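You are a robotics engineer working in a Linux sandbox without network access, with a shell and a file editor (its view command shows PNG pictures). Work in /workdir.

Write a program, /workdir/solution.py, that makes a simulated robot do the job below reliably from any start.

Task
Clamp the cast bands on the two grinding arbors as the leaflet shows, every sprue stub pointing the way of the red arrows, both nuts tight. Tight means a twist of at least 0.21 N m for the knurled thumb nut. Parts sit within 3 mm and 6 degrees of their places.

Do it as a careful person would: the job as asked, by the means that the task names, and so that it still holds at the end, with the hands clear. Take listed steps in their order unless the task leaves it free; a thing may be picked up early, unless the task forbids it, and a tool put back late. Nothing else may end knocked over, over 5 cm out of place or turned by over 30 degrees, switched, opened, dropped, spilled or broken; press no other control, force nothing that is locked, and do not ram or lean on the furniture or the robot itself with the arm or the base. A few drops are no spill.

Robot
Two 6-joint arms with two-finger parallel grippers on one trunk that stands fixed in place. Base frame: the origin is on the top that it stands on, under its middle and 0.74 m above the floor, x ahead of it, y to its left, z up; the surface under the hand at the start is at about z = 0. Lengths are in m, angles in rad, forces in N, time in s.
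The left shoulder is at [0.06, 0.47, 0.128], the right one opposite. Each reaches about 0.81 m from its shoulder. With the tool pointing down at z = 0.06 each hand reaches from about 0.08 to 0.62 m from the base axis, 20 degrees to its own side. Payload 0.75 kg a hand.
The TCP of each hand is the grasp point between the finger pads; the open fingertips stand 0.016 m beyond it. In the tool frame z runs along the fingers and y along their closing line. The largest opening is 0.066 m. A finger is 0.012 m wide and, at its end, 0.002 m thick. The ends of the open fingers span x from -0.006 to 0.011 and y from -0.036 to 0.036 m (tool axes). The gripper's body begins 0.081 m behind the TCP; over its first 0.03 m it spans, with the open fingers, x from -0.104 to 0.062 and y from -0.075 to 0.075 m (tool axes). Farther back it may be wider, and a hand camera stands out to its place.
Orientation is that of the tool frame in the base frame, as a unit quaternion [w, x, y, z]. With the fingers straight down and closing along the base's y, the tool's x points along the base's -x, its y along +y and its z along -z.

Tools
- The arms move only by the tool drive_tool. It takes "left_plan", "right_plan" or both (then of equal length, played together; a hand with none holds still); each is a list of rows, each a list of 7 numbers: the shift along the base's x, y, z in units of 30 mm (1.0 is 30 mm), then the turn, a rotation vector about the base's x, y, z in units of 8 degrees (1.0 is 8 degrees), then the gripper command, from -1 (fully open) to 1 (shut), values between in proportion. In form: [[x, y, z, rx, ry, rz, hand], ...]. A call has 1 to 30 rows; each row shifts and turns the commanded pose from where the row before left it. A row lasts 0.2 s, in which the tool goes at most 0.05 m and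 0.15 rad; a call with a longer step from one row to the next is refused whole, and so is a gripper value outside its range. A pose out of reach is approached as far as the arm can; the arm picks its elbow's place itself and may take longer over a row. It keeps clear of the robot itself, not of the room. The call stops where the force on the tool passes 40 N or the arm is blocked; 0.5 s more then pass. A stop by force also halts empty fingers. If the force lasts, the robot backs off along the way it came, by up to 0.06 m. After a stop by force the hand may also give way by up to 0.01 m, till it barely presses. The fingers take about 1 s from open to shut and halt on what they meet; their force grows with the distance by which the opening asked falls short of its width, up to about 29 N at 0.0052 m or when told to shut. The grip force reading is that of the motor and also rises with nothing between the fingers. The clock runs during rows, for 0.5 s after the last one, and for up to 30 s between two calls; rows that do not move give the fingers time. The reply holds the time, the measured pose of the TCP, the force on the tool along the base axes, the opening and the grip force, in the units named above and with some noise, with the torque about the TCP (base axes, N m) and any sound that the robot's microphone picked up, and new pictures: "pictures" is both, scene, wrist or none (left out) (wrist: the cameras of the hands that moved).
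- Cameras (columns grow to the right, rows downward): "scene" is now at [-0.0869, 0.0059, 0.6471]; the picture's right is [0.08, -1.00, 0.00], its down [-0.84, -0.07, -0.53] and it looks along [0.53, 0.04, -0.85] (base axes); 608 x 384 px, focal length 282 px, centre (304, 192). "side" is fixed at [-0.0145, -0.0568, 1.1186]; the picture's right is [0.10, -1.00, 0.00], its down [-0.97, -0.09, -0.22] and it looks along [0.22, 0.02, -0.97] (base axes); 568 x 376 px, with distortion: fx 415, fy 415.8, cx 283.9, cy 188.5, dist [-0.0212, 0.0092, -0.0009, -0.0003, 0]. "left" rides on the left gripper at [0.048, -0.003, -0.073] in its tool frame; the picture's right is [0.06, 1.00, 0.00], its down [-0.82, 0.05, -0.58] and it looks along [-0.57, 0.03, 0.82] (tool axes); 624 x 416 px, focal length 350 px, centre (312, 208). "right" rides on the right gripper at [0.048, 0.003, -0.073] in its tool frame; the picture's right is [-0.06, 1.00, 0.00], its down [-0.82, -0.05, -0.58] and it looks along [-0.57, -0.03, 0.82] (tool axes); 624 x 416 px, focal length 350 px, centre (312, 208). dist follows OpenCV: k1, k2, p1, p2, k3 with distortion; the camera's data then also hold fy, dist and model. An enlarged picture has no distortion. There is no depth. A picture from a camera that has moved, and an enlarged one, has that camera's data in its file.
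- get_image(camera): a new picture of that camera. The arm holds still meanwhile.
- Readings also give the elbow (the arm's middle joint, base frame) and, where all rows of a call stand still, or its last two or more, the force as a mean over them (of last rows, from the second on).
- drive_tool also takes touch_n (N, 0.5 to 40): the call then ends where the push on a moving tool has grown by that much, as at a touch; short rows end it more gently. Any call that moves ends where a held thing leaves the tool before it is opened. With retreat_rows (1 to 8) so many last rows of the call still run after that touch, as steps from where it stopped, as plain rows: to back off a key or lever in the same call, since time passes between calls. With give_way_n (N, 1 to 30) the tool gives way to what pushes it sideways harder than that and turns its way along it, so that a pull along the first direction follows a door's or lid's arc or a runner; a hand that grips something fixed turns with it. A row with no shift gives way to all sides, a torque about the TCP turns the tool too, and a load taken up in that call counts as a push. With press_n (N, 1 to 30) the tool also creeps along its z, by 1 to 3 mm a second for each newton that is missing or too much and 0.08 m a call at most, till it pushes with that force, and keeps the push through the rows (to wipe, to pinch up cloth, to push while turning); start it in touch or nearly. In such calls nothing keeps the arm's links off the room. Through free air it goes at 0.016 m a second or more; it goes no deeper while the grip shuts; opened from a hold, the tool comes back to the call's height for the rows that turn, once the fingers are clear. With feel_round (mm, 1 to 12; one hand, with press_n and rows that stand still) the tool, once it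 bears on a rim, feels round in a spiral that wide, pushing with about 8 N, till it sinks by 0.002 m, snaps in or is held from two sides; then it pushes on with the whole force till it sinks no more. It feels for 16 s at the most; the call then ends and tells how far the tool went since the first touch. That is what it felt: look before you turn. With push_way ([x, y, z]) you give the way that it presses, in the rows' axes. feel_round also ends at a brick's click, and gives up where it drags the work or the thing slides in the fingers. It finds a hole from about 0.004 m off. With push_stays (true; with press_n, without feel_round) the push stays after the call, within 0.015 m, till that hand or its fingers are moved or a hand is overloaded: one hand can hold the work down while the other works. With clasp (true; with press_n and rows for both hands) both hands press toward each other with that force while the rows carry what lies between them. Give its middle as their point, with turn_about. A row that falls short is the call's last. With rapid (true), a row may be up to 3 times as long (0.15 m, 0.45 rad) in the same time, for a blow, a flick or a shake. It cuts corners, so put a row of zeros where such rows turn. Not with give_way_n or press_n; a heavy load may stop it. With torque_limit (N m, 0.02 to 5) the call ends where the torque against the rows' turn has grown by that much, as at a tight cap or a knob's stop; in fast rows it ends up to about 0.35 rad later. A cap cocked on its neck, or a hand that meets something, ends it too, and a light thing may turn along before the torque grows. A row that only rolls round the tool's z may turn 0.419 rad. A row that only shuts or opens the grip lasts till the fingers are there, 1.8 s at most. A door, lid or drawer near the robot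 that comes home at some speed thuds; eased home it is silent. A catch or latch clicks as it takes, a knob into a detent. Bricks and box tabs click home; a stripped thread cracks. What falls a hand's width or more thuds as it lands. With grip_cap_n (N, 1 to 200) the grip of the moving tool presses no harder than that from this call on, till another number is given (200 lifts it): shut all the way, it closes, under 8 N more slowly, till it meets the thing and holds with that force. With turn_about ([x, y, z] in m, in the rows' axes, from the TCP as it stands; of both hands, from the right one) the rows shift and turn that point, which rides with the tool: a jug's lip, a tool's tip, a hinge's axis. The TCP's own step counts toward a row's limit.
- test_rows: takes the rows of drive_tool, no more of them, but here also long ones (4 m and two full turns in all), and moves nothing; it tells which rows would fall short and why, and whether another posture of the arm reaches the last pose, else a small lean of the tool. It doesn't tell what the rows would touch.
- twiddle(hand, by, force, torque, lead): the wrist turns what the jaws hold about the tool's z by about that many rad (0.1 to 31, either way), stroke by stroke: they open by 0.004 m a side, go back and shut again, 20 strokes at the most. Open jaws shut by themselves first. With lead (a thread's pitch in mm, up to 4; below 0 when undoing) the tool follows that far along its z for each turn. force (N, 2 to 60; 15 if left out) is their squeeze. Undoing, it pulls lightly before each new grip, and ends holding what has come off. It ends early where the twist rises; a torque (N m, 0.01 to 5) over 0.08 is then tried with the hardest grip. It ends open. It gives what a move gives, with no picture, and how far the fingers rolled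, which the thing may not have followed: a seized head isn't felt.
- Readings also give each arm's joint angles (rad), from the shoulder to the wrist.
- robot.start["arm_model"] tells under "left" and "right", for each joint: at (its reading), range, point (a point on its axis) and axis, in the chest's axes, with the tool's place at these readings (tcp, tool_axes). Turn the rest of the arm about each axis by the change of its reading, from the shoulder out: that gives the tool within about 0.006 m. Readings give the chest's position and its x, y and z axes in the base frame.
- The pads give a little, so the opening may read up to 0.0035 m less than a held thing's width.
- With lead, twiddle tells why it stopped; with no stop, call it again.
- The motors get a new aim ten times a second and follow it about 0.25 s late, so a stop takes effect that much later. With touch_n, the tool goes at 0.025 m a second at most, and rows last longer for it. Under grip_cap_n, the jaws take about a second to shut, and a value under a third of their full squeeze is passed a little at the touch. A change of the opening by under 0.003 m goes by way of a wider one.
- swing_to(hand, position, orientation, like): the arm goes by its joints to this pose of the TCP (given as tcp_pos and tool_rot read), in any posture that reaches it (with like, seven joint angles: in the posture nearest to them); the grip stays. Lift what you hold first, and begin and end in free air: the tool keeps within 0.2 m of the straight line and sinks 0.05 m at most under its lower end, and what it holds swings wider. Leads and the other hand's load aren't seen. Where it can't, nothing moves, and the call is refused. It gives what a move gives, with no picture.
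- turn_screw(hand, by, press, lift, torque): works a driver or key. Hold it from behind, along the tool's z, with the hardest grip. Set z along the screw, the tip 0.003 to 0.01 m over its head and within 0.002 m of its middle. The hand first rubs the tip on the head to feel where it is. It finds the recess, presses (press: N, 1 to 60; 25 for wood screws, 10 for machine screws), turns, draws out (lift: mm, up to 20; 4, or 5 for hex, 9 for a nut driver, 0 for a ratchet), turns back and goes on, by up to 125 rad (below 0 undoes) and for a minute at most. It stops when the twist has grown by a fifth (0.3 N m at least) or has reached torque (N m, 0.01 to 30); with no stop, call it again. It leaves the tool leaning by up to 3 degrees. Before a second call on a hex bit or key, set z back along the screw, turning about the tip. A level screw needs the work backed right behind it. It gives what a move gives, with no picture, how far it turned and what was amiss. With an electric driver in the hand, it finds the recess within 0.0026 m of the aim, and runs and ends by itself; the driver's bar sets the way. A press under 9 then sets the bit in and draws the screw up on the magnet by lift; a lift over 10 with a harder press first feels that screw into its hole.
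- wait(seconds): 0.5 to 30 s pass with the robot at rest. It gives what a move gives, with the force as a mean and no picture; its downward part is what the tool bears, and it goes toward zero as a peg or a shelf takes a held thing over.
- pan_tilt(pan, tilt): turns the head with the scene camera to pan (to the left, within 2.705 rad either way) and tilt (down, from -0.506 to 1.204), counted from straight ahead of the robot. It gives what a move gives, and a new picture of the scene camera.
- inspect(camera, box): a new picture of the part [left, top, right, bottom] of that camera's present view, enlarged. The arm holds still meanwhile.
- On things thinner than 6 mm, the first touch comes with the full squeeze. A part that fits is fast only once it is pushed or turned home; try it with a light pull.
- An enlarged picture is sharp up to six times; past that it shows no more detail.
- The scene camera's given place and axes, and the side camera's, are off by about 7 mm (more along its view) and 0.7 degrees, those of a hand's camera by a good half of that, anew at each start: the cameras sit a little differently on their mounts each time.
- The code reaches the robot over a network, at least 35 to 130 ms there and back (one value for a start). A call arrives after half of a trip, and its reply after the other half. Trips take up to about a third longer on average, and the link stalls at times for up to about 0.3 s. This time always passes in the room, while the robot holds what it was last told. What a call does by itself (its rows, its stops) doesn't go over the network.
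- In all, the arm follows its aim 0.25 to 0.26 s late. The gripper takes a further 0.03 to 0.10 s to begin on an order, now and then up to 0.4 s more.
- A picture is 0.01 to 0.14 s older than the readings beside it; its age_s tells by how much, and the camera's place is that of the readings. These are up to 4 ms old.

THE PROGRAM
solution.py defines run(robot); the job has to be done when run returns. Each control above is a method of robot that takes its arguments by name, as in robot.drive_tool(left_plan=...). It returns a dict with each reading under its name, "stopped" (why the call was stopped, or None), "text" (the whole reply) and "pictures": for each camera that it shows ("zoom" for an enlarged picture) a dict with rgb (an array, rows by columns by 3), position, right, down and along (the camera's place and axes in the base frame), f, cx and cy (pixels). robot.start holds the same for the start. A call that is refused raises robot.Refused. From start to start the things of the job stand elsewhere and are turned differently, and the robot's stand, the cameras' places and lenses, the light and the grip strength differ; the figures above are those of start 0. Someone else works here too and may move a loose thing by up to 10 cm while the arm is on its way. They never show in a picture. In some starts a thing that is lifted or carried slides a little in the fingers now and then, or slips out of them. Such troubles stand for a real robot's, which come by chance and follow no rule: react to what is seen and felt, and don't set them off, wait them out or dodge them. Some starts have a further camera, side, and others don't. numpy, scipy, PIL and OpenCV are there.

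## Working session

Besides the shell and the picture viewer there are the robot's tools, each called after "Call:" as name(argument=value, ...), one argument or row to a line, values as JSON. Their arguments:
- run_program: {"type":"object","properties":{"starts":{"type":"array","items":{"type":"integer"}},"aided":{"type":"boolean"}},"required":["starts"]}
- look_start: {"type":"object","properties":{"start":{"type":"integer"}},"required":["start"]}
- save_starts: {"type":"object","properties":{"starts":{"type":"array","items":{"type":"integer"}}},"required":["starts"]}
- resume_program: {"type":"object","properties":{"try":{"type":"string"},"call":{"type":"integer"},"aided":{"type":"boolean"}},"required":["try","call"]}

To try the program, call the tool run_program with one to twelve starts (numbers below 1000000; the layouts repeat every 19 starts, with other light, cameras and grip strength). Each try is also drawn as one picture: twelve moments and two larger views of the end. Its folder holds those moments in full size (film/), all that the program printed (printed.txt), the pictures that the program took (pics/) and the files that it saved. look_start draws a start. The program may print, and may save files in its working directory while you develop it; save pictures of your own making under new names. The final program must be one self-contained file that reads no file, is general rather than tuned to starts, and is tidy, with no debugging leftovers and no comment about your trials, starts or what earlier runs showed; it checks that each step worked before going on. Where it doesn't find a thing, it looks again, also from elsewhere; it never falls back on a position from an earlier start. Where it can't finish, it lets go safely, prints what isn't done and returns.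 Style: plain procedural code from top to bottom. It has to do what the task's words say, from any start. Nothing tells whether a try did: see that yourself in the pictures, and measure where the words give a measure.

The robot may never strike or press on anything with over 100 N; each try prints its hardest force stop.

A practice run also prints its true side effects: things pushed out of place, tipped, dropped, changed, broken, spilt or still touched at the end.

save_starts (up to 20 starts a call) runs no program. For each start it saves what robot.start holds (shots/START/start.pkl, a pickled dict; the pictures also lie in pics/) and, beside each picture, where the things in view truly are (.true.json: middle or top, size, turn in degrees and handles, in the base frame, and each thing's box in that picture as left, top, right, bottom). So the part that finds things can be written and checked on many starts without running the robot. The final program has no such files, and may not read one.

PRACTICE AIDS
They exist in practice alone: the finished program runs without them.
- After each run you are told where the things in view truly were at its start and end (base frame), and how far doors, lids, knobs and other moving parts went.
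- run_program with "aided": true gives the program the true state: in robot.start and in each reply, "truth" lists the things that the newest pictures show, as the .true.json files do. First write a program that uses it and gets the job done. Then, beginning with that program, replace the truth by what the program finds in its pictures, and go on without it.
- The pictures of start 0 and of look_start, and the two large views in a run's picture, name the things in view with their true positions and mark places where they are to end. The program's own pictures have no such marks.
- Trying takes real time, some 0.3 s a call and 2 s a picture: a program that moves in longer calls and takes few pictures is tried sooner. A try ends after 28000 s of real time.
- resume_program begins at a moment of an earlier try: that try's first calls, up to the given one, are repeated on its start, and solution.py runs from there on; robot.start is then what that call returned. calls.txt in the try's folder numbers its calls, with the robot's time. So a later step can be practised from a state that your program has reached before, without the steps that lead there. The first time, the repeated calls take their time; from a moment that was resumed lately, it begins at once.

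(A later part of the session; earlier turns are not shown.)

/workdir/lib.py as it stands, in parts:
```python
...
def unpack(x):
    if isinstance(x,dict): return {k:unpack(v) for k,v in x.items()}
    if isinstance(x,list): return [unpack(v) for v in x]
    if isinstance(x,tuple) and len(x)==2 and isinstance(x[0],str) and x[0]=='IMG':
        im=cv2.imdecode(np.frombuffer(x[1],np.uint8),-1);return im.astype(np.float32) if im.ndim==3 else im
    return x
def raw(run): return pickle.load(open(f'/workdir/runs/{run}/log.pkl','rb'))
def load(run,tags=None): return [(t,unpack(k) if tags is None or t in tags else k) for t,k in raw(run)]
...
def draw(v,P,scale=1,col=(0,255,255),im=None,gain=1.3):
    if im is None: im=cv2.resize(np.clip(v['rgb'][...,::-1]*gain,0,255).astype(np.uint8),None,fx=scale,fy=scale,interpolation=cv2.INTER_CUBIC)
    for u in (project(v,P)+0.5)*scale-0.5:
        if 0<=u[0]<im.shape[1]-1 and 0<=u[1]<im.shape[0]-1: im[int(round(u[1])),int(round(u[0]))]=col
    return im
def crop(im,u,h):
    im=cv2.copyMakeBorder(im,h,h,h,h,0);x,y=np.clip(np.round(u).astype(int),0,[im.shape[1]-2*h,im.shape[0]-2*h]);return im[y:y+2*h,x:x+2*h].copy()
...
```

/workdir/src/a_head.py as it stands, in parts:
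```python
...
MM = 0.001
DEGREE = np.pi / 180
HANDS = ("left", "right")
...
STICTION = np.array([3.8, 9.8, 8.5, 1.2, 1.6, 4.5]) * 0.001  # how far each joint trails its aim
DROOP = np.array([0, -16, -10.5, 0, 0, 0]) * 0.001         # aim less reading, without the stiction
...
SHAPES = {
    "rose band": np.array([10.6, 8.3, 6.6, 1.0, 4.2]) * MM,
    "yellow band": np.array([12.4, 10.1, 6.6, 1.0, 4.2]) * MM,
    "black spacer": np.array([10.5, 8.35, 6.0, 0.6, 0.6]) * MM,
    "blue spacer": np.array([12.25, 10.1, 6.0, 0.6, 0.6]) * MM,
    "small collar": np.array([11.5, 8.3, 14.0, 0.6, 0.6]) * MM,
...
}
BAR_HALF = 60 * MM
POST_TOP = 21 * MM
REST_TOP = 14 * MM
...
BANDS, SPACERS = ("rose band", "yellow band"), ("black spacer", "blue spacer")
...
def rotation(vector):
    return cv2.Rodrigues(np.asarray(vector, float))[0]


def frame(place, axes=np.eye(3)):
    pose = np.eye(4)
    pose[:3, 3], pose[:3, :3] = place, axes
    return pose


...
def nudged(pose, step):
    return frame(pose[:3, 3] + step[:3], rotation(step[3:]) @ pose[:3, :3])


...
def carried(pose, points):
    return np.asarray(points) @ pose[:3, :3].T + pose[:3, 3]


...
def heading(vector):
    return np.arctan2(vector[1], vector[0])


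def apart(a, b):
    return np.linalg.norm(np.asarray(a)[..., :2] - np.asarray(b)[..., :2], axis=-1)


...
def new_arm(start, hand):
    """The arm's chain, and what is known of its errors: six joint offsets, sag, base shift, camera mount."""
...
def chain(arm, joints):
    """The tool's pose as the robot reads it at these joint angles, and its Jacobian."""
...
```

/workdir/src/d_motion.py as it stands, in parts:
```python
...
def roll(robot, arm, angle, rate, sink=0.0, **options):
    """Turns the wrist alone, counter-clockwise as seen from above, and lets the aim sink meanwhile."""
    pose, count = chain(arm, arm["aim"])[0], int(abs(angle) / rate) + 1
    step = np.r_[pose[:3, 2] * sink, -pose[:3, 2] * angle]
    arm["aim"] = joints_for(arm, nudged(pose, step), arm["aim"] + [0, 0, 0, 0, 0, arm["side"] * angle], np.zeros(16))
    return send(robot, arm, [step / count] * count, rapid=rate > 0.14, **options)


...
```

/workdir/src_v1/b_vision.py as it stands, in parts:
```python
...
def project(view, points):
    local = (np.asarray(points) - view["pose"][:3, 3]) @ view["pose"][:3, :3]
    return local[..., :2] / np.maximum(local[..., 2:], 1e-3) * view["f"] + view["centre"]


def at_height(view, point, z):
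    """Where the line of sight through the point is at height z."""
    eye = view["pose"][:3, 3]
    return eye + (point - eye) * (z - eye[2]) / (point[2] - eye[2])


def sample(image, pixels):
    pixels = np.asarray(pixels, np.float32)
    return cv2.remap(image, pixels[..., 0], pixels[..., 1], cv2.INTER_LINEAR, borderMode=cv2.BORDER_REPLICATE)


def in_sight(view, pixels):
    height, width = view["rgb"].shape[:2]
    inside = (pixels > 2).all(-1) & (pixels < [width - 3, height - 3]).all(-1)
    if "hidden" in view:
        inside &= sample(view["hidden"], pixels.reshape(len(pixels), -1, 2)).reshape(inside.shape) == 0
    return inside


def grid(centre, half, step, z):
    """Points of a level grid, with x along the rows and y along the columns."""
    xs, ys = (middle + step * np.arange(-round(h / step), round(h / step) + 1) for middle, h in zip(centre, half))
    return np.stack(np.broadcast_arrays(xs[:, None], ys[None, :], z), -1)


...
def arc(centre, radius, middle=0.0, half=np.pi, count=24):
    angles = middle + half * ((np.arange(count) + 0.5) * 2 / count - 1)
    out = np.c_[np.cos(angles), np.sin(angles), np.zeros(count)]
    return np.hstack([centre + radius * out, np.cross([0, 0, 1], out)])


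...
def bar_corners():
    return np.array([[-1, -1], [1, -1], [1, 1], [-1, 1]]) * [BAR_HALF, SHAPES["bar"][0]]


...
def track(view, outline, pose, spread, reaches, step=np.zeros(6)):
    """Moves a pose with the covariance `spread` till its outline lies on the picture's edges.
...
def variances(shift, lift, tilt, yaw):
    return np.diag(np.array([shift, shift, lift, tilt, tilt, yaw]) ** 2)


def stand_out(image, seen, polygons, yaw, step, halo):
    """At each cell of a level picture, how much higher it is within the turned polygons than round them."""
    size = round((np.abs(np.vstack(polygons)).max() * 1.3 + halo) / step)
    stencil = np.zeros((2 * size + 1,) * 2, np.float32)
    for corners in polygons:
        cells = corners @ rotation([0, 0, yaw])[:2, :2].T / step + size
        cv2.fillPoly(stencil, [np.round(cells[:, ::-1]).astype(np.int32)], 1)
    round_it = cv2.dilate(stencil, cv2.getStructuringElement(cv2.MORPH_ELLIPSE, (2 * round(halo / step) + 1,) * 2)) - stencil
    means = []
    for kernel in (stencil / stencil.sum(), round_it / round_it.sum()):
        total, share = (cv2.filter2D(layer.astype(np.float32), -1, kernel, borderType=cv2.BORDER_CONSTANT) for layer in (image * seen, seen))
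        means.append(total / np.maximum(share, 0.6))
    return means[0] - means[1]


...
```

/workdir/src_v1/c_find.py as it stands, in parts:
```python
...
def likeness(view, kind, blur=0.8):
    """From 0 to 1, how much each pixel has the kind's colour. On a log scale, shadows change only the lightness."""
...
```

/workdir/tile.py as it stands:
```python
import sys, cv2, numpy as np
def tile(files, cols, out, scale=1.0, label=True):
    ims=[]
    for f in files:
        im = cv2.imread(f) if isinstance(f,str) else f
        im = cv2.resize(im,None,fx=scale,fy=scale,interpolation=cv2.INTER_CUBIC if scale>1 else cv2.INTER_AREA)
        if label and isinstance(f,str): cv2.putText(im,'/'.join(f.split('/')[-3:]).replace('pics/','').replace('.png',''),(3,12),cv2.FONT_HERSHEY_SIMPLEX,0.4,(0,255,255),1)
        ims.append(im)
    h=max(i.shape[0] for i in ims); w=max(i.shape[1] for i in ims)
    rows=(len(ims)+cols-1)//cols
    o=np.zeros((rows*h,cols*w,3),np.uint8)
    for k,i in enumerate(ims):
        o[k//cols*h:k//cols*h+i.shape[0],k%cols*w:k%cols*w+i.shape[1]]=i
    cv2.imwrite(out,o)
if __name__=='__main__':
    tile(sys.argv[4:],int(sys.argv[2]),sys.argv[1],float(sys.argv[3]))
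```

Call:
run_program(
  starts=[0,2,5,6,7,10,11,13],
  aided=true,
)

```text
start 0: the program ran to its end; ended at 515 s after 422 calls; force stops 0; side effects: ga nut b on the floor; picture: runs/018_start0/film.png
truly, at the start (base frame, m): cast rose gold band middle [0.169, 0.377, 0.024], turned -57.0 degrees; blue spacer middle [0.161, 0.324, 0.024], turned 150.0 degrees; cast rose gold band middle [0.154, 0.271, 0.024], turned 97.0 degrees; small clamp collar middle [0.227, 0.371, 0.028], turned -32.0 degrees; cast yellow gold band middle [0.222, 0.317, 0.024], turned 21.0 degrees; black spacer middle [0.213, 0.262, 0.024], turned 174.0 degrees; cast yellow gold band middle [0.267, -0.106, 0.024], turned 64.0 degrees; black spacer middle [0.25, -0.16, 0.024], turned 11.0 degrees; cast yellow gold band middle [0.233, -0.214, 0.024], turned -142.0 degrees; blue spacer middle [0.323, -0.124, 0.024], turned -65.0 degrees; cast rose gold band middle [0.307, -0.179, 0.024], turned -118.0 degrees; large clamp collar middle [0.292, -0.23, 0.028], turned 89.0 degrees; orange bridge bar middle [0.327, 0.179, 0.018], turned -91.0 degrees; knurled thumb nut middle [0.326, 0.052, 0.008], turned -29.0 degrees; knurled thumb nut middle [0.133, -0.158, 0.008], turned -95.0 degrees; left ring board middle [0.19, 0.32, 0.012], turned -97.0 degrees
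truly, at the end (base frame, m): cast rose gold band middle [0.167, 0.377, 0.024], turned -57.0 degrees; blue spacer middle [0.159, 0.325, 0.024], turned 150.0 degrees; cast rose gold band middle [0.106, 0.299, 0.003], turned -27.0 degrees; small clamp collar middle [0.225, 0.371, 0.028], turned -35.0 degrees; cast yellow gold band middle [0.22, 0.318, 0.024], turned 22.0 degrees; black spacer middle [0.204, 0.268, 0.022], turned -177.0 degrees; cast yellow gold band middle [0.216, -0.105, 0.003], turned -93.0 degrees; black spacer middle [0.197, -0.124, 0.003], turned 105.0 degrees; cast yellow gold band middle [0.274, -0.215, 0.019], turned -39.0 degrees; blue spacer middle [0.323, -0.125, 0.024], turned -65.0 degrees; cast rose gold band middle [0.307, -0.178, 0.024], turned -117.0 degrees; large clamp collar middle [0.293, -0.195, 0.026], turned -116.0 degrees; orange bridge bar middle [0.324, 0.158, 0.018], turned -92.0 degrees; knurled thumb nut middle [0.269, 0.014, 0.014], turned -55.0 degrees; knurled thumb nut middle [-0.294, -0.139, -0.732], turned -84.0 degrees; right ring board middle [0.279, -0.169, 0.012], turned -106.0 degrees

start 2: the program ran to its end; ended at 506 s after 433 calls; force stops 0; side effects: none; picture: runs/018_start2/film.png
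truly, at the start (base frame, m): cast rose gold band middle [0.21, 0.319, 0.024], turned -39.0 degrees; blue spacer middle [0.219, 0.266, 0.024], turned 168.0 degrees; cast rose gold band middle [0.229, 0.214, 0.024], turned 115.0 degrees; small clamp collar middle [0.267, 0.332, 0.028], turned -14.0 degrees; cast yellow gold band middle [0.279, 0.28, 0.024], turned 39.0 degrees; black spacer middle [0.289, 0.224, 0.024], turned -168.0 degrees; cast yellow gold band middle [0.181, -0.117, 0.024], turned 66.0 degrees; black spacer middle [0.167, -0.173, 0.024], turned 13.0 degrees; cast yellow gold band middle [0.151, -0.227, 0.024], turned -140.0 degrees; blue spacer middle [0.238, -0.134, 0.024], turned -63.0 degrees; cast rose gold band middle [0.224, -0.189, 0.024], turned -116.0 degrees; large clamp collar middle [0.211, -0.241, 0.028], turned 91.0 degrees; orange bridge bar middle [0.37, 0.034, 0.018], turned -63.0 degrees; knurled thumb nut middle [0.323, -0.141, 0.008], turned 83.0 degrees; knurled thumb nut middle [0.399, -0.11, 0.008], turned -93.0 degrees; wooden rest middle [0.37, 0.034, 0.007], turned -63.0 degrees
truly, at the end (base frame, m): cast rose gold band middle [0.209, 0.31, 0.021], turned -34.0 degrees; blue spacer middle [0.204, 0.234, 0.015], turned -163.0 degrees; cast rose gold band middle [0.23, 0.205, 0.023], turned 123.0 degrees; small clamp collar middle [0.244, 0.281, 0.019], turned -28.0 degrees; cast yellow gold band middle [0.279, 0.279, 0.024], turned 39.0 degrees; black spacer middle [0.271, 0.25, 0.015], turned -153.0 degrees; cast yellow gold band middle [0.169, -0.11, 0.022], turned 57.0 degrees; black spacer middle [0.166, -0.173, 0.024], turned 12.0 degrees; cast yellow gold band middle [0.151, -0.228, 0.024], turned -129.0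 degrees; blue spacer middle [0.238, -0.135, 0.024], turned -64.0 degrees; cast rose gold band middle [0.223, -0.19, 0.024], turned -117.0 degrees; large clamp collar middle [0.21, -0.243, 0.029], turned 97.0 degrees; orange bridge bar middle [0.374, 0.028, 0.018], turned -63.0 degrees; knurled thumb nut middle [0.246, -0.161, 0.02], turned 73.0 degrees; right ring board middle [0.195, -0.18, 0.012], turned -105.0 degrees; left ring board middle [0.248, 0.272, 0.012], turned -79.0 degrees

start 5: the program ran to its end; ended at 489 s after 405 calls; force stops 0; side effects: none; picture: runs/018_start5/film.png
truly, at the start (base frame, m): cast rose gold band middle [0.313, 0.223, 0.024], turned -42.0 degrees; blue spacer middle [0.319, 0.17, 0.024], turned 165.0 degrees; cast rose gold band middle [0.325, 0.117, 0.024], turned 112.0 degrees; small clamp collar middle [0.371, 0.232, 0.028], turned -17.0 degrees; cast yellow gold band middle [0.38, 0.179, 0.024], turned 36.0 degrees; black spacer middle [0.386, 0.123, 0.024], turned -171.0 degrees; cast yellow gold band middle [0.147, -0.131, 0.024], turned 69.0 degrees; black spacer middle [0.136, -0.187, 0.024], turned 16.0 degrees; cast yellow gold band middle [0.125, -0.242, 0.024], turned -137.0 degrees; blue spacer middle [0.206, -0.144, 0.024], turned -60.0 degrees; cast rose gold band middle [0.194, -0.2, 0.024], turned -113.0 degrees; large clamp collar middle [0.185, -0.252, 0.028], turned 94.0 degrees; orange bridge bar middle [0.358, -0.118, 0.018], turned -75.0 degrees; knurled thumb nut middle [0.083, 0.136, 0.008], turned -142.0 degrees; knurled thumb nut middle [0.151, -0.013, 0.008], turned -176.0 degrees; wooden rest middle [0.358, -0.118, 0.007], turned -75.0 degrees
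truly, at the end (base frame, m): cast rose gold band middle [0.313, 0.223, 0.024], turned -42.0 degrees; blue spacer middle [0.34, 0.145, 0.015], turned -104.0 degrees; cast rose gold band middle [0.334, 0.121, 0.021], turned 100.0 degrees; small clamp collar middle [0.392, 0.234, 0.023], turned -88.0 degrees; cast yellow gold band middle [0.38, 0.179, 0.024], turned 36.0 degrees; black spacer middle [0.43, 0.087, 0.003], turned 147.0 degrees; cast yellow gold band middle [0.147, -0.132, 0.024], turned 69.0 degrees; black spacer middle [0.146, -0.184, 0.022], turned -8.0 degrees; cast yellow gold band middle [0.125, -0.243, 0.024], turned -131.0 degrees; blue spacer middle [0.194, -0.011, 0.003], turned 6.0 degrees; cast rose gold band middle [0.194, -0.201, 0.024], turned -113.0 degrees; large clamp collar middle [0.185, -0.254, 0.028], turned 94.0 degrees; orange bridge bar middle [0.355, -0.11, 0.018], turned -74.0 degrees; knurled thumb nut middle [0.145, 0.079, 0.008], turned -178.0 degrees; knurled thumb nut middle [0.123, 0.03, 0.008], turned -174.0 degrees; right ring board middle [0.165, -0.193, 0.012], turned -101.0 degrees

start 6: the program ran to its end; ended at 492 s after 416 calls; force stops 0; side effects: none; picture: runs/018_start6/film.png
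truly, at the start (base frame, m): cast rose gold band middle [0.24, 0.285, 0.024], turned -48.0 degrees; blue spacer middle [0.241, 0.231, 0.024], turned 159.0 degrees; cast rose gold band middle [0.242, 0.178, 0.024], turned 106.0 degrees; small clamp collar middle [0.299, 0.288, 0.028], turned -23.0 degrees; cast yellow gold band middle [0.303, 0.234, 0.024], turned 30.0 degrees; black spacer middle [0.303, 0.178, 0.024], turned -177.0 degrees; cast yellow gold band middle [0.133, -0.111, 0.024], turned 101.0 degrees; black spacer middle [0.153, -0.164, 0.024], turned 48.0 degrees; cast yellow gold band middle [0.171, -0.218, 0.024], turned -105.0 degrees; blue spacer middle [0.189, -0.092, 0.024], turned -28.0 degrees; cast rose gold band middle [0.209, -0.145, 0.024], turned -81.0 degrees; large clamp collar middle [0.228, -0.194, 0.028], turned 126.0 degrees; orange bridge bar middle [0.368, -0.082, 0.018], turned -88.0 degrees; knurled thumb nut middle [0.173, 0.272, 0.008], turned 141.0 degrees; knurled thumb nut middle [0.322, -0.206, 0.008], turned -105.0 degrees; left ring board middle [0.271, 0.232, 0.012], turned -88.0 degrees
truly, at the end (base frame, m): cast rose gold band middle [0.24, 0.285, 0.024], turned -48.0 degrees; blue spacer middle [0.241, 0.23, 0.025], turned 155.0 degrees; cast rose gold band middle [0.241, 0.179, 0.024], turned 106.0 degrees; small clamp collar middle [0.303, 0.257, 0.023], turned 52.0 degrees; cast yellow gold band middle [0.298, 0.226, 0.024], turned 24.0 degrees; black spacer middle [0.302, 0.179, 0.024], turned -177.0 degrees; cast yellow gold band middle [0.133, -0.111, 0.024], turned 101.0 degrees; black spacer middle [0.152, -0.166, 0.024], turned 45.0 degrees; cast yellow gold band middle [0.172, -0.218, 0.024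], turned -95.0 degrees; blue spacer middle [0.253, -0.095, 0.007], turned -127.0 degrees; cast rose gold band middle [0.271, -0.095, 0.003], turned 11.0 degrees; large clamp collar middle [0.247, -0.204, 0.025], turned 67.0 degrees; orange bridge bar middle [0.377, -0.063, 0.018], turned -61.0 degrees; knurled thumb nut middle [0.025, 0.214, 0.008], turned 148.0 degrees; knurled thumb nut middle [0.278, -0.21, 0.008], turned -39.0 degrees; right ring board middle [0.18, -0.154, 0.012], turned -69.0 degrees

start 7: the program ran to its end; ended at 465 s after 397 calls; force stops 0; side effects: none; picture: runs/018_start7/film.png
truly, at the start (base frame, m): cast rose gold band middle [0.156, 0.189, 0.024], turned -60.0 degrees; blue spacer middle [0.145, 0.137, 0.024], turned 147.0 degrees; cast rose gold band middle [0.135, 0.085, 0.024], turned 94.0 degrees; small clamp collar middle [0.213, 0.18, 0.028], turned -35.0 degrees; cast yellow gold band middle [0.206, 0.127, 0.024], turned 18.0 degrees; black spacer middle [0.194, 0.072, 0.024], turned 171.0 degrees; cast yellow gold band middle [0.28, -0.25, 0.024], turned 111.0 degrees; black spacer middle [0.308, -0.299, 0.024], turned 58.0 degrees; cast yellow gold band middle [0.336, -0.349, 0.024], turned -95.0 degrees; blue spacer middle [0.332, -0.221, 0.024], turned -18.0 degrees; cast rose gold band middle [0.361, -0.271, 0.024], turned -71.0 degrees; large clamp collar middle [0.388, -0.316, 0.028], turned 136.0 degrees; orange bridge bar middle [0.396, -0.054, 0.018], turned -96.0 degrees; knurled thumb nut middle [0.322, -0.036, 0.008], turned -157.0 degrees; knurled thumb nut middle [0.368, 0.08, 0.008], turned -127.0 degrees; right ring board middle [0.334, -0.284, 0.012], turned -59.0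 degrees
truly, at the end (base frame, m): cast rose gold band middle [0.156, 0.189, 0.024], turned -59.0 degrees; blue spacer middle [0.145, 0.137, 0.024], turned 147.0 degrees; cast rose gold band middle [0.135, 0.085, 0.024], turned 93.0 degrees; small clamp collar middle [0.226, 0.164, 0.023], turned 55.0 degrees; cast yellow gold band middle [0.206, 0.127, 0.024], turned 18.0 degrees; black spacer middle [0.194, 0.072, 0.024], turned -173.0 degrees; cast yellow gold band middle [0.279, -0.25, 0.024], turned 110.0 degrees; black spacer middle [0.307, -0.3, 0.024], turned 58.0 degrees; cast yellow gold band middle [0.252, -0.432, 0.011], turned 63.0 degrees; blue spacer middle [0.331, -0.221, 0.024], turned -19.0 degrees; cast rose gold band middle [0.36, -0.271, 0.024], turned -72.0 degrees; large clamp collar middle [0.403, -0.311, 0.026], turned 97.0 degrees; orange bridge bar middle [0.393, -0.053, 0.027], turned -82.0 degrees; knurled thumb nut middle [0.322, -0.036, 0.008], turned -157.0 degrees; knurled thumb nut middle [0.446, 0.129, 0.008], turned 95.0 degrees; right ring board middle [0.334, -0.284, 0.012], turned -60.0 degrees

start 10: the program ran to its end; ended at 486 s after 402 calls; force stops 0; side effects: none; picture: runs/018_start10/film.png
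truly, at the start (base frame, m): cast rose gold band middle [0.221, 0.253, 0.024], turned -33.0 degrees; blue spacer middle [0.235, 0.202, 0.024], turned 174.0 degrees; cast rose gold band middle [0.25, 0.151, 0.024], turned 121.0 degrees; small clamp collar middle [0.276, 0.272, 0.028], turned -8.0 degrees; cast yellow gold band middle [0.294, 0.22, 0.024], turned 45.0 degrees; black spacer middle [0.308, 0.166, 0.024], turned -162.0 degrees; cast yellow gold band middle [0.18, -0.097, 0.024], turned 69.0 degrees; black spacer middle [0.169, -0.153, 0.024], turned 16.0 degrees; cast yellow gold band middle [0.157, -0.209, 0.024], turned -137.0 degrees; blue spacer middle [0.238, -0.11, 0.024], turned -60.0 degrees; cast rose gold band middle [0.227, -0.166, 0.024], turned -113.0 degrees; large clamp collar middle [0.218, -0.219, 0.028], turned 94.0 degrees; orange bridge bar middle [0.334, -0.045, 0.018], turned -99.0 degrees; knurled thumb nut middle [0.142, 0.234, 0.008], turned -106.0 degrees; knurled thumb nut middle [0.348, -0.169, 0.008], turned 172.0 degrees; wooden rest middle [0.334, -0.045, 0.007], turned -99.0 degrees
truly, at the end (base frame, m): cast rose gold band middle [0.213, 0.247, 0.022], turned -51.0 degrees; blue spacer middle [0.235, 0.202, 0.024], turned 174.0 degrees; cast rose gold band middle [0.25, 0.151, 0.024], turned 121.0 degrees; small clamp collar middle [0.252, 0.266, 0.023], turned -74.0 degrees; cast yellow gold band middle [0.297, 0.221, 0.025], turned 57.0 degrees; black spacer middle [0.308, 0.168, 0.024], turned -152.0 degrees; cast yellow gold band middle [0.18, -0.098, 0.024], turned 69.0 degrees; black spacer middle [0.169, -0.154, 0.024], turned 16.0 degrees; cast yellow gold band middle [0.15, -0.215, 0.021], turned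 -96.0 degrees; blue spacer middle [0.238, -0.111, 0.024], turned -60.0 degrees; cast rose gold band middle [0.239, -0.159, 0.023], turned -111.0 degrees; large clamp collar middle [0.219, -0.219, 0.028], turned 87.0 degrees; orange bridge bar middle [0.318, -0.04, 0.018], turned -84.0 degrees; knurled thumb nut middle [0.215, 0.392, 0.008], turned -97.0 degrees; knurled thumb nut middle [0.332, -0.233, 0.008], turned -170.0 degrees; right ring board middle [0.198, -0.159, 0.012], turned -101.0 degrees

start 11: the program ran to its end; ended at 468 s after 394 calls; force stops 0; side effects: none; picture: runs/018_start11/film.png
truly, at the start (base frame, m): cast rose gold band middle [0.214, 0.186, 0.024], turned -87.0 degrees; blue spacer middle [0.181, 0.144, 0.024], turned 120.0 degrees; cast rose gold band middle [0.149, 0.102, 0.024], turned 67.0 degrees; small clamp collar middle [0.262, 0.152, 0.028], turned -62.0 degrees; cast yellow gold band middle [0.231, 0.108, 0.024], turned -9.0 degrees; black spacer middle [0.196, 0.064, 0.024], turned 144.0 degrees; cast yellow gold band middle [0.286, -0.187, 0.024], turned 97.0 degrees; black spacer middle [0.303, -0.242, 0.024], turned 44.0 degrees; cast yellow gold band middle [0.319, -0.296, 0.024], turned -109.0 degrees; blue spacer middle [0.344, -0.171, 0.024], turned -32.0 degrees; cast rose gold band middle [0.361, -0.226, 0.024], turned -85.0 degrees; large clamp collar middle [0.377, -0.276, 0.028], turned 122.0 degrees; orange bridge bar middle [0.423, 0.033, 0.018], turned -95.0 degrees; knurled thumb nut middle [0.145, -0.012, 0.008], turned -115.0 degrees; knurled thumb nut middle [0.15, -0.163, 0.008], turned 61.0 degrees; wooden rest middle [0.423, 0.033, 0.007], turned -95.0 degrees
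truly, at the end (base frame, m): cast rose gold band middle [0.214, 0.187, 0.024], turned -87.0 degrees; blue spacer middle [0.217, 0.138, 0.015], turned -41.0 degrees; cast rose gold band middle [0.149, 0.103, 0.024], turned 67.0 degrees; small clamp collar middle [0.266, 0.127, 0.023], turned 11.0 degrees; cast yellow gold band middle [0.23, 0.11, 0.024], turned -9.0 degrees; black spacer middle [0.186, 0.092, 0.015], turned -90.0 degrees; cast yellow gold band middle [0.285, -0.188, 0.024], turned 90.0 degrees; black spacer middle [0.302, -0.242, 0.024], turned 44.0 degrees; cast yellow gold band middle [0.317, -0.296, 0.024], turned -102.0 degrees; blue spacer middle [0.347, -0.161, 0.022], turned -18.0 degrees; orange bridge bar middle [0.423, 0.033, 0.018], turned -95.0 degrees; knurled thumb nut middle [0.036, -0.059, 0.008], turned 115.0 degrees; knurled thumb nut middle [0.189, -0.157, 0.008], turned -151.0 degrees; right ring board middle [0.33, -0.233, 0.012], turned -73.0 degrees; leaflet middle [0.569, -0.151, 0.133], turned -88.0 degrees; wooden rest middle [0.423, 0.033, 0.007], turned -95.0 degrees

start 13: the program ran to its end; ended at 494 s after 415 calls; force stops 0; side effects: none; picture: runs/018_start13/film.png
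truly, at the start (base frame, m): cast rose gold band middle [0.255, 0.195, 0.024], turned -45.0 degrees; blue spacer middle [0.258, 0.142, 0.024], turned 162.0 degrees; cast rose gold band middle [0.262, 0.089, 0.024], turned 109.0 degrees; small clamp collar middle [0.313, 0.202, 0.028], turned -20.0 degrees; cast yellow gold band middle [0.319, 0.148, 0.024], turned 33.0 degrees; black spacer middle [0.323, 0.092, 0.024], turned -174.0 degrees; cast yellow gold band middle [0.173, -0.246, 0.024], turned 104.0 degrees; black spacer middle [0.197, -0.298, 0.024], turned 51.0 degrees; cast yellow gold band middle [0.219, -0.35, 0.024], turned -102.0 degrees; blue spacer middle [0.229, -0.223, 0.024], turned -25.0 degrees; cast rose gold band middle [0.252, -0.276, 0.024], turned -78.0 degrees; large clamp collar middle [0.274, -0.324, 0.028], turned 129.0 degrees; orange bridge bar middle [0.363, -0.081, 0.018], turned -101.0 degrees; knurled thumb nut middle [0.422, -0.183, 0.008], turned -73.0 degrees; knurled thumb nut middle [0.37, -0.302, 0.008], turned -144.0 degrees; left ring board middle [0.288, 0.144, 0.012], turned -85.0 degrees
truly, at the end (base frame, m): cast rose gold band middle [0.254, 0.196, 0.024], turned -48.0 degrees; blue spacer middle [0.262, 0.098, 0.024], turned -159.0 degrees; cast rose gold band middle [0.263, 0.09, 0.024], turned 100.0 degrees; small clamp collar middle [0.334, 0.199, 0.023], turned -102.0 degrees; cast yellow gold band middle [0.32, 0.149, 0.024], turned 33.0 degrees; black spacer middle [0.354, 0.121, 0.009], turned 95.0 degrees; cast yellow gold band middle [0.173, -0.246, 0.024], turned 104.0 degrees; black spacer middle [0.196, -0.299, 0.024], turned 51.0 degrees; cast yellow gold band middle [0.218, -0.351, 0.024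], turned -102.0 degrees; blue spacer middle [0.223, -0.187, 0.009], turned 11.0 degrees; cast rose gold band middle [0.249, -0.275, 0.026], turned -63.0 degrees; large clamp collar middle [0.266, -0.335, 0.025], turned 146.0 degrees; orange bridge bar middle [0.37, -0.08, 0.018], turned -152.0 degrees; knurled thumb nut middle [0.42, -0.183, 0.008], turned -51.0 degrees; knurled thumb nut middle [0.447, -0.241, 0.008], turned 143.0 degrees; right ring board middle [0.223, -0.286, 0.012], turned -66.0 degrees
```

```bash
cd /workdir; for r in runs/018_*; do echo $r $(grep -c Traceback $r/trace.txt) $(grep -h "^DROP" $r/trace.txt | python3 -c "
import sys,re
for l in sys.stdin:
    m=re.match(r'DROP (.*?) \[(.*?)\] \[(.*?)\] (\d+) \[(.*?)\]',l);print(m[1].replace(' ','')[:7]+':'+m[4]+'@%d'%(float(m[5].split(',')[0])*1000))
"); grep -h -B8 "left the tool" $r/trace.txt | grep -E "=====|left the" | cut -c1-120; done; grep -h -A12 Traceback runs/018_*/trace.txt | grep Error | sort | uniq -c
rm -f v/*.png; python3 - <<'E'
from lib import *
ims=[]
for run in sorted(glob.glob('runs/018_*')):
    run=run[5:]
    for i,(t,k) in enumerate(raw(run)):
        if t=='tumbled' and not k['far'] and (8<k['t']['tilt']<172):
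            v=unpack(k['view']);u=project(v,k['c']);s=v['f']/np.linalg.norm(v['pose'][:3,3]-k['c'])
            im=draw(v,np.zeros((0,3)),1,gain=1.5);h=int(s*0.026);im=cv2.resize(crop(im,u,h),(150,150),interpolation=cv2.INTER_AREA)
            cv2.putText(im,f"{run[9:]} {i} {k['kind'][:5]} {k['t']['tilt']}",(3,12),0,0.45,(255,255,255),1);ims.append(im)
tile(ims,9,'v/a.png')
E
```

```text
runs/018_start0 0 largeco:141@10 yellowb:164@11 blacksp:0@0 nut:7@-741 yellowb:0@0 nut:146@-3 bar:0@14 blacksp:47@9 roseban:180@0 yellowb:0@21 smallco:0@21
runs/018_start10 0 largeco:0@21 yellowb:42@6 nut:0@0 roseban:43@9 bar:0@14 blacksp:0@21 yellowb:19@16 nut:0@0 roseban:49@12 smallco:90@9
runs/018_start11 0 yellowb:0@21 largeco:90@-4 roseban:12@19 yellowb:0@21 bluespa:39@11 nut:0@0 nut:0@0 blacksp:180@12 bluespa:180@12 smallco:90@9
runs/018_start13 0 largeco:38@12 nut:0@0 roseban:15@18 bluespa:148@-1 nut:0@0 bar:0@14 roseban:0@21 blacksp:140@0 bluespa:115@7 roseban:0@21 smallco:90@9
runs/018_start2 0 largeco:8@20 yellowb:0@21 nut:0@12 yellowb:38@11 nut:0@0 bar:0@14 roseban:50@10 blacksp:180@12 bluespa:180@12 roseban:50@6 smallco:180@12
runs/018_start5 0 largeco:0@21 yellowb:0@21 blacksp:48@10 bluespa:0@0 bar:0@14 roseban:49@8 blacksp:180@0 nut:0@0 bluespa:180@12 smallco:90@9
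runs/018_start6 0 yellowb:0@21 nut:180@0 largeco:90@8 blacksp:0@21 roseban:180@0 bluespa:19@-2 bar:0@14 bluespa:8@20 yellowb:42@9 nut:0@0 smallco:154@10
runs/018_start7 0 yellowb:90@-8 largeco:39@12 blacksp:0@21 bluespa:0@21 bar:90@14 blacksp:0@21 nut:180@0 roseban:0@21 smallco:90@9 roseban:0@21
```

View /workdir/v/a.png

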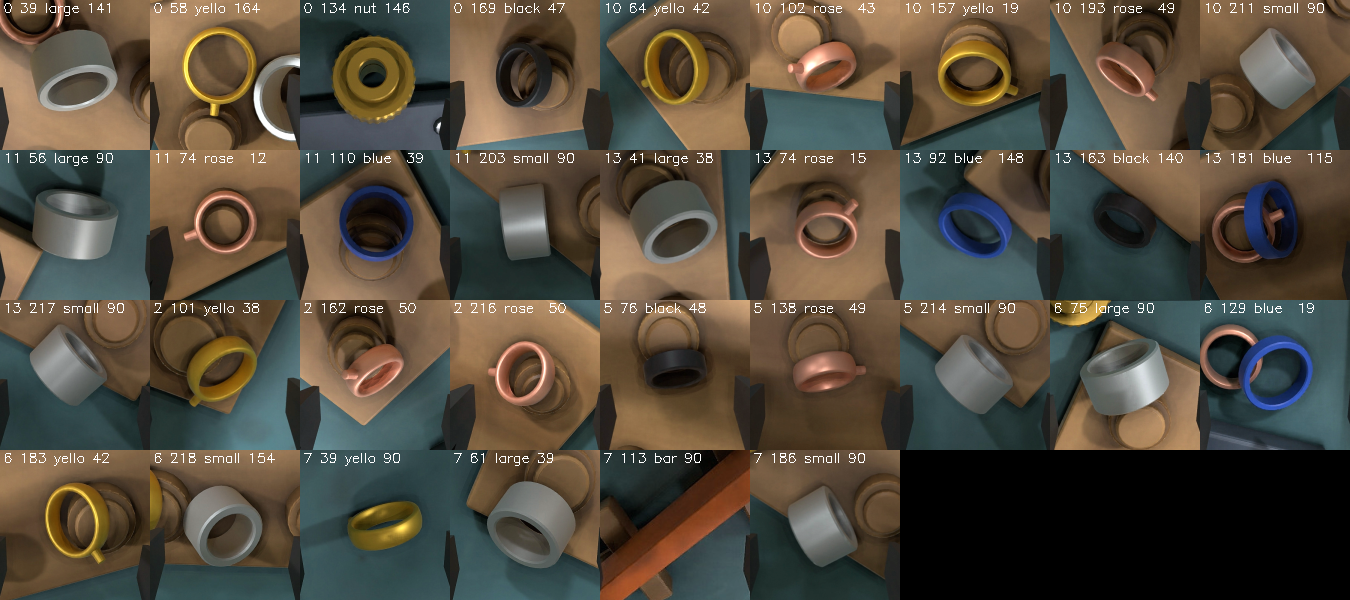

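```bash
cd /workdir && python3 - <<'E'
from lib import *
st=pickle.load(open('shots/0/start.pkl','rb'))
A={h:new_arm(st,h) for h in HANDS}
X=[];Y=[]
for run in sorted(glob.glob('runs/018_*')):
    L=raw(run[5:]);i0=[i for i,(t,k) in enumerate(L) if t=='truth'][0]
    for t,k in L[i0:]:
        if t!='glide': continue
        a=A[k['hand']];T,J=chain(a,k['q'])
        lead=k['aim']-k['q']-DROOP;lead[1]+=0.05*(apart(T[:3,3],a['shoulder'])-0.4)
        lead=lead-k['ways']*STICTION
        g=np.cross(J[3:].T,T[:3,2])[:,2]
        X.append(np.r_[g,T[2,0],np.cross(J[3:].T,T[:3,0])[:,2]]);Y.append(np.where(k['ways']!=0,lead,np.nan))
X=np.array(X);Y=np.array(Y)
for j in range(1,6):
    m=~np.isnan(Y[:,j]);M=np.c_[np.ones(m.sum()),X[m,j],X[m,7+j]];c=np.linalg.lstsq(M,Y[m,j],rcond=None)[0]
    print(j,m.sum(),c*1000,'rms',Y[m,j].std()*1000,(Y[m,j]-M@c).std()*1000)
E
grep -A100 "^LEAN" runs/018_start0/trace.txt | sed -E 's/ +/ /g; s/drive . F.*gap [0-9.]+ [0-9.]+//' | cut -c1-150 | head -64
```

```text
1 776 [ 1.1544 -8.939  -0.3158] rms 4.550673790277636 3.825972457419219
2 773 [ 1.5059  2.4936 -1.3008] rms 4.537674417628366 4.445830864698562
3 614 [ 0.5941 10.4815  0.1317] rms 5.28061224057718 4.152298747831585
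4 768 [-0.8674  6.6409  1.0466] rms 4.676372304187291 4.332838667541952
5 642 [    0.2688 -3707.593    -10.7323] rms 7.114852586542494 7.110435311622099
LEAN [0.36 0.42 0.125 0. 0. ] [ 0.1184 -0.1174 1.9774 0.0196 1.2855 0.1783]
travel 1 0.0195
 #325 364.8  | to [360. 420. 125. 0. 0.] left [-0.7 0.9 -1.8 -0.3 0.4]
 #326 365.8  | to [360. 420. 145. 0. 0.] left [-0.5 0.1 2.3 -0.2 -0.6]
 #327 366.8  | to [360. 420. 125. 0. 0.] left [ 0.8 -0.3 -2.1 -0.1 0.2]
LEAN [0.36 0.42 0.125 0. 0.6 ] [0.0799 0.301 1.5593 0.0767 1.8828 0.136 ]
travel 1 0.0196
 #328 368.7  | to [360. 420. 125. 0. 34.4] left [-0.6 -0.5 1.2 0.1 0.3]
 #329 369.7  | to [360. 420. 145. 0. 34.4] left [-1.9 -0.3 2.6 -0. -0.4]
 #330 370.7  | to [360. 420. 125. 0. 34.4] left [-1. -0.1 -0. -0.2 -0.1]
LEAN [ 0.36 0.42 0.125 0. -0.7 ] [ 0.224 -0.5221 2.5225 -0.3304 0.486 0.5432]
travel 1 0.0196
 #331 373.8  | to [360. 420. 125. 0. -40.1] left [ 1.3 -0.6 -2. -0.1 0.3]
 #332 374.8  | to [360. 420. 145. 0. -40.1] left [ 3.7 -0.1 1.1 -0.2 0. ]
 #333 376.0  | to [360. 420. 125. 0. -40.1] left [ 0.4 -0.6 0.4 -0.3 0. ]
LEAN [0.36 0.42 0.125 0. 0. ] [ 0.1183 -0.1138 1.978 0.0185 1.2829 0.1764]
travel 1 0.0196
 #334 378.0  | to [360. 420. 125. 0. 0.] left [-0.6 1.1 0.7 0.4 0.2]
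 #335 379.0  | to [360. 420. 145. 0. 0.] left [-0.7 0.1 2.6 0.2 -0.5]
 #336 380.1  | to [360. 420. 125. 0. 0.] left [-0.7 1. -0.2 -0.2 0.1]
LEAN [0.36 0.42 0.125 1.57 0. ] [ 0.1171 -0.1173 1.9793 0.0192 1.2839 1.7487]
travel 1 0.0183
 #337 383.5  | to [360. 420. 125. 90. 0.] left [ 0.3 -1.2 0.9 -0.4 0.3]
 #338 384.6  | to [360. 420. 145. 90. 0.] left [ 0.7 -0.6 0.2 -0.1 0.1]
 #339 385.6  | to [360. 420. 125. 90. 0.] left [-0.5 1. -0.5 0.2 -0.3]
LEAN [0.36 0.42 0.125 1.57 0.6 ] [-0.2668 -0.0474 2.0338 0.6154 1.3719 1.1615]
travel 1 0.0196
 #340 387.5  | to [360. 420. 125. 90. 34.4] left [-0.6 -1.3 -0.1 0.6 0.5]
 #341 388.5  | to [360. 420. 145. 90. 34.4] left [-0.4 0.6 0.8 0. -0.3]
 #342 389.6  | to [360. 420. 125. 90. 34.4] left [ 0. -1.5 0.1 0.1 0. ]
LEAN [ 0.36 0.42 0.125 1.57 -0.7 ] [ 0.5086 0.0864 1.9128 -0.5688 1.5536 2.2934]
travel 1 0.0196
 #343 392.6  | to [360. 420. 125. 90. -40.1] left [-0. 0. 1.1 -0.4 -0.6]
 #344 393.6  | to [360. 420. 145. 90. -40.1] left [ 0.6 0.9 0.4 -0.5 -0.2]
 #345 394.9  | to [360. 420. 125. 90. -40.1] left [ 0.6 1.2 0.5 -0.1 -0.2]
LEAN [0.36 0.42 0.125 1.57 0. ] [ 0.1182 -0.1191 1.9809 0.0165 1.2845 1.7469]
travel 1 0.0196
 #346 396.9  | to [360. 420. 125. 90. 0.] left [ 0.6 -0.5 0.1 0. 0.2]
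 #347 398.1  | to [360. 420. 145. 90. 0.] left [0.6 0.2 0.2 0. 0. ]
 #348 399.1  | to [360. 420. 125. 90. 0.] left [-0. -0.1 -1.1 -0. -0. ]
LEAN [0.25 0.2 0.125 0.5 0. ] [ 0.8962 -0.0686 1.9235 0.0176 1.2892 1.4549]
travel 1 0.0187
 #349 401.8  | to [250. 200. 125. 28.6 0. ] left [ 0.3 0.7 0.5 -0.1 0.1]
 #350 402.8  | to [250. 200. 145. 28.6 0. ] left [-0.6 -0.3 -0.1 0.4 0.1]
 #351 403.9  | to [250. 200. 125. 28.6 0. ] left [ 0.1 -0.5 -0.7 -0.2 0. ]
LEAN [0.25 0.2 0.125 0.5 0.6 ] [0.5646 0.096 1.8522 0.5426 1.5187 0.9966]
travel 1 0.0196
 #352 405.7  | to [250. 200. 125. 28.6 34.4] left [-1.3 -1. 1.5 -0. 0.2]
 #353 406.9  | to [250. 200. 145. 28.6 34.4] left [-0.2 -0.9 2. 0.1 -0. ]
 #354 407.9  | to [250. 200. 125. 28.6 34.4] left [ 0.4 -1.6 -2.2 -0.2 0.2]
LEAN [ 0.25 0.2 0.125 0.5 -0.7 ] [ 1.3163 0.0199 1.998 -0.6673 1.3961 2.1125]
travel 1 0.0196
 #355 411.0  | to [250. 200. 125. 28.6 -40.1] left [ 1.5 2. 1.9 0.2 -0.4]
 #356 412.0  | to [250. 200. 145. 28.6 -40.1] left [-0.7 -0.1 -0.2 -0.1 0.1]
 #357 413.1  | to [250. 200. 125. 28.6 -40.1] left [-0.6 1.1 0.8 0.1 -0.2]
LEAN [0.25 0.2 0.125 0.5 0. ] [ 0.8988 -0.0687 1.9203 0.0177 1.2957 1.4575]
travel 1 0.0196
 #358 415.1  | to [250. 200. 125. 28.6 0. ] left [0.6 0.9 0.5 0.2 0.3]
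 #359 416.2  | to [250. 200. 145. 28.6 0. ] left [-0.1 0. -0.9 -0. 0.1]
 #360 417.2  | to [250. 200. 125. 28.6 0. ] left [-0.3 1.3 -2.4 0.1 -0.2]
LEAN [ 0.25 0.2 0.125 -2. 0. ] [ 0.8964 -0.07 1.9247 0.0174 1.2913 -1.0446]
travel 1 0.0176
 #361 422.1  | to [ 250. 200. 125. -114.6 0. ] left [ 1. -1.2 -0.1 0.6 -0.1]
 #362 423.2  | to [ 250. 200. 145. -114.6 0. ] left [ 0.4 -1.2 -0.1 -0.1 -0.1]
```

```bash
cd /workdir && python3 - <<'E'
def sub(f,pairs):
    s=open(f).read()
    for a,b in pairs:
        assert s.count(a)>=1,(f,a)
        s=s.replace(a,b)
    open(f,'w').write(s)
sub('src/a_head.py',[("BAR_HALF = 60 * MM\n","BOSS = 8 * MM, 6 * MM        # radius and height of the boss under the nut's knurl\nBAR_HALF = 60 * MM\n")])
sub('src/b_vision.py',[
('''def stand_out(image, seen, polygons, yaw, step, halo):
    """At each cell of a level picture, how much higher it is within the turned polygons than round them."""
    size = round((np.abs(np.vstack(polygons)).max() * 1.3 + halo) / step)
    stencil = np.zeros((2 * size + 1,) * 2, np.float32)
    for corners in polygons:
        cells = corners @ rotation([0, 0, yaw])[:2, :2].T / step + size
        cv2.fillPoly(stencil, [np.round(cells[:, ::-1]).astype(np.int32)], 1)
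''','''def stand_out(image, seen, polygons, yaw, step, halo, holes=()):
    """At each cell of a level picture, how much higher it is within the turned polygons than round them."""
    size = round((np.linalg.norm(np.vstack(polygons), axis=1).max() + halo) / step) + 1
    stencil = np.zeros((2 * size + 1,) * 2, np.float32)
    for index, corners in enumerate([*polygons, *holes]):
        cells = corners @ rotation([0, 0, yaw])[:2, :2].T / step + size
        cv2.fillPoly(stencil, [np.round(cells[:, ::-1]).astype(np.int32)], int(index < len(polygons)))
'''),
])
sub('src/a_head.py',[('''    return eye + (point - eye) * (z - eye[2]) / (point[2] - eye[2])''','''    return eye + (point - eye) * (z - eye[2]) / (point[..., 2:] - eye[2])''')])
E
cat > src/c_tumbled.py <<'E'
# ---------------------------------------------------------------- parts that have fallen

@lru_cache(None)
def pieces_of(kind):
    """Points on the surface of each convex piece of the part, from below up."""
    outer, _, height, bulge, rise = SHAPES[kind]
    if kind == "bar":
        return [np.array([[x, y, z] for x, y in bar_corners() for z in (0, height)])]
    drums = [(BOSS[0], 0, BOSS[1]), (outer, BOSS[1], height)] if kind == "nut" else [(outer, 0, height)]
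    return [np.vstack([arc([0, 0, z], radius - inset * bulge, count=40)[:, :3]
                       for z, inset in ((low, 0.6), (low + 0.5 * rise, 0), (high - 0.5 * rise, 0), (high, 0.6))])
            for radius, low, high in drums]


def middle_of(kind, pose):
    """The middle of what the fingers grip."""
    return carried(pose, [0, 0, (SHAPES[kind][2] + (BOSS[1] if kind == "nut" else 0)) / 2])


def foot_of(kind, pose):
    return carried(pose, np.vstack(pieces_of(kind)))[:, 2].min()


def tilt_of(pose):
    return np.arccos(np.clip(pose[2, 2], -1, 1))


def shadow_of(view, pose, points, z):
    """The points' hull as the camera sees it against the level z, and which of them make it."""
    flat = at_height(view, carried(pose, points), z)[:, :2].astype(np.float32)
    hull = cv2.convexHull(flat, returnPoints=False)[:, 0]
    return flat[hull], hull


def inside(view, pose, rows, polygon, z):
    flat = at_height(view, carried(pose, rows[:, :3]), z)[:, :2]
    return np.array([cv2.pointPolygonTest(polygon, tuple(point), True) for point in flat])


def fallen_outline(view, kind, pose):
    """The edges of a part in any attitude that the camera sees."""
    outer, bore, height, bulge, _ = SHAPES[kind]
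    eye, z = carried(np.linalg.inv(pose), view["pose"][:3, 3]), pose[2, 3]
    edges, nearer = [], None
    for piece in pieces_of(kind)[::1 if eye[2] < BOSS[1] else -1]:
        polygon, hull = shadow_of(view, pose, piece, z)
        lengths = np.cumsum(apart(polygon, np.roll(polygon, 1, 0)))
        marks = np.arange(0, lengths[-1], lengths[-1] / 60)
        before, point, after = (np.array([np.interp(marks + offset, lengths, c, period=lengths[-1]) for c in piece[hull].T]).T
                                for offset in (-0.5 * MM, 0, 0.5 * MM))
        rows = np.hstack([point, (after - before) / MM])
        edges.append(rows if nearer is None else rows[inside(view, pose, rows, nearer, z) < -0.5 * MM])
        nearer = polygon
    if kind != "bar" and abs(eye[2] - height / 2) > 0.25 * np.linalg.norm(eye):
        near, far = (height, 0) if eye[2] > 0 else (0, height)
        mouth, far_end = arc([0, 0, near], bore, count=36), arc([0, 0, far], bore, count=36)
        edges.append(mouth)
        if kind != "nut":
            edges.append(far_end[inside(view, pose, far_end, shadow_of(view, pose, mouth[:, :3], z)[0], z) > 0.7 * MM])
        faces = [(BOSS[0], 0), (outer, BOSS[1])] if kind == "nut" and near == 0 else [(outer, near)]
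        if kind not in BANDS and apart(eye, [0, 0]) > 0.2 * np.linalg.norm(eye):
            edges += [arc([0, 0, at], radius - 0.3 * bulge, heading(eye), 1.0, 12) for radius, at in faces]
    return np.vstack(edges)


@lru_cache(None)
def attitudes_of(kind):
    if kind == "bar":
        return [rotation([0, 0, yaw]) @ rotation([roll, 0, 0]) for yaw in np.arange(0, 180, 4) * DEGREE for roll in (0, np.pi / 2)]
    tilts = np.arange(0, 181 if kind == "nut" else 91, 15) * DEGREE
    return [rotation([0, 0, yaw]) @ rotation([0, tilt, 0])
            for tilt in tilts for yaw in np.linspace(0, 2 * np.pi, int(24 * np.sin(tilt)) + 1, endpoint=False)]


def match_fallen(view, image, kind, around, reach):
    """For each attitude and a few heights, the pose within reach that matches the part's colour best, with its score."""
    step, size = (1.2 * MM, 0.07) if kind == "bar" else (0.6 * MM, 0.018)
    image, matches = cv2.GaussianBlur(image, (0, 0), 1), []
    for z in (0.009, 0.024):
        centre = at_height(view, around, z)
        points = grid(centre[:2], (reach + size,) * 2, step, z)
        pixels = project(view, points)
        plane, seen, near = sample(image, pixels), in_sight(view, pixels), apart(points, centre) < reach
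        for axes in attitudes_of(kind):
            pose = frame(centre - middle_of(kind, frame(0, axes)), axes)
            polygons = [shadow_of(view, pose, piece, z)[0] - centre[:2] for piece in pieces_of(kind)]
            mouths = [shadow_of(view, pose, arc([0, 0, end], SHAPES[kind][1])[:, :3], z)[0] for end in (0, SHAPES[kind][2])]
            area, hole = cv2.intersectConvexConvex(*(1000 * mouth for mouth in mouths))
            holes = [hole[:, 0] / 1000 - centre[:2]] if area > 4 and kind != "bar" else []
            scores = stand_out(plane, seen, polygons, 0, step, 3 * step, holes) * near
            cell = np.unravel_index(scores.argmax(), scores.shape)
            matches.append((scores[cell], frame(pose[:3, 3] + points[cell] - centre, axes)))
    return sorted(matches, key=lambda match: -match[0])


def locate_fallen(view, image, kind, around, reach):
    """The pose that fits a part in any attitude best, with its score and support."""
    tinted, tried, fits = dict(view, rgb=np.dstack([100 * image] * 3)), [], []
    for score, start in match_fallen(view, image, kind, around, reach):
        if len(fits) < 16 and all(abs(start[:3, 2] @ other[:3, 2]) < 0.98 or kind in ("nut", "bar") and start[:3, 2] @ other[:3, 2] < 0.98 or kind == "bar" for other in tried):
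            tried.append(start)
            sight = (start[:3, 3] - view["pose"][:3, 3]) / np.linalg.norm(start[:3, 3] - view["pose"][:3, 3])
            spread = variances(2 * MM, 2 * MM, 0.15, 0.15)
            spread[:3, :3] += np.outer(sight, sight) * (8 * MM) ** 2
            for first in (tinted, view):
                pose = start
                for source, reaches in ((first, (1.2, 0.8)), (first, (0.7, 0.5)), (view, (0.4, 0.3)), (view, (0.3, 0.25))):
                    outline = fallen_outline(view, kind, pose)
                    step, _, support = track(source, outline, pose, spread, reaches)
                    pose = nudged(pose, step)
                fits.append((support + 0.3 * score + 0.001 * support * len(outline), pose, score, support))
    _, pose, score, support = max(fits, key=lambda fit: fit[0])
    if kind != "nut" and pose[2, 2] < 0:
        pose = pose @ frame([0, 0, SHAPES[kind][2]], np.diag([1, -1, -1]))
    return pose, score, support
E
cat > q1.py <<'E'
from lib import *
import sys,time
from multiprocessing import Pool
def job(run):
    out=[]
    for i,(t,k) in enumerate(raw(run)):
        if t!='tumbled' or k['c'][2]<-0.1: continue
        v=unpack(k['view']);kind=k['kind'];t0=time.time();im=likeness(v,kind,1.0);rng=np.random.default_rng(i)
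        T,sc,sup=locate_fallen(v,im,kind,k['c']+rng.normal(0,0.002,3),0.028 if k['far'] else 0.009)
        tt=k['t']['tilt'];tt=tt if kind=='nut' else min(tt,180-tt)
        out.append(dict(run=run,i=i,kind=kind,far=k['far'],T=T,sc=sc,sup=sup,tt=tt,err=(carried(T,[0,0,SHAPES[kind][2]/2])-k['c'])*1000,dt=time.time()-t0))
    return out
if __name__=='__main__':
    cv2.setNumThreads(1)
    R=sum(Pool(2).map(job,[r[5:] for r in sorted(glob.glob('runs/018_*'))],1),[]);pickle.dump(R,open('q1.pkl','wb'))
    for r in R:
        if abs(tilt_of(r['T'])*57.3-r['tt'])>7 or np.abs(r['err']).max()>6 or r['sup']<0.6: print(r['run'][9:],r['i'],r['kind'],'far' if r['far'] else 'near','tilt',round(tilt_of(r['T'])*57.3),r['tt'],np.round(r['err'],1),'sc %.2f sup %.2f'%(r['sc'],r['sup']))
    print(len(R),np.mean([r['dt'] for r in R]))
E
OMP_NUM_THREADS=1 OPENBLAS_NUM_THREADS=1 python3 q1.py
```

```text
Still running in the background as job /tmp/bash_jobs.1000/cce8c3400b20 (pid 2044).Traceback (most recent call last):
  File "<stdin>", line 25, in <module>
  File "<stdin>", line 4, in sub
AssertionError: ('src/a_head.py', '    return eye + (point - eye) * (z - eye[2]) / (point[2] - eye[2])')
```

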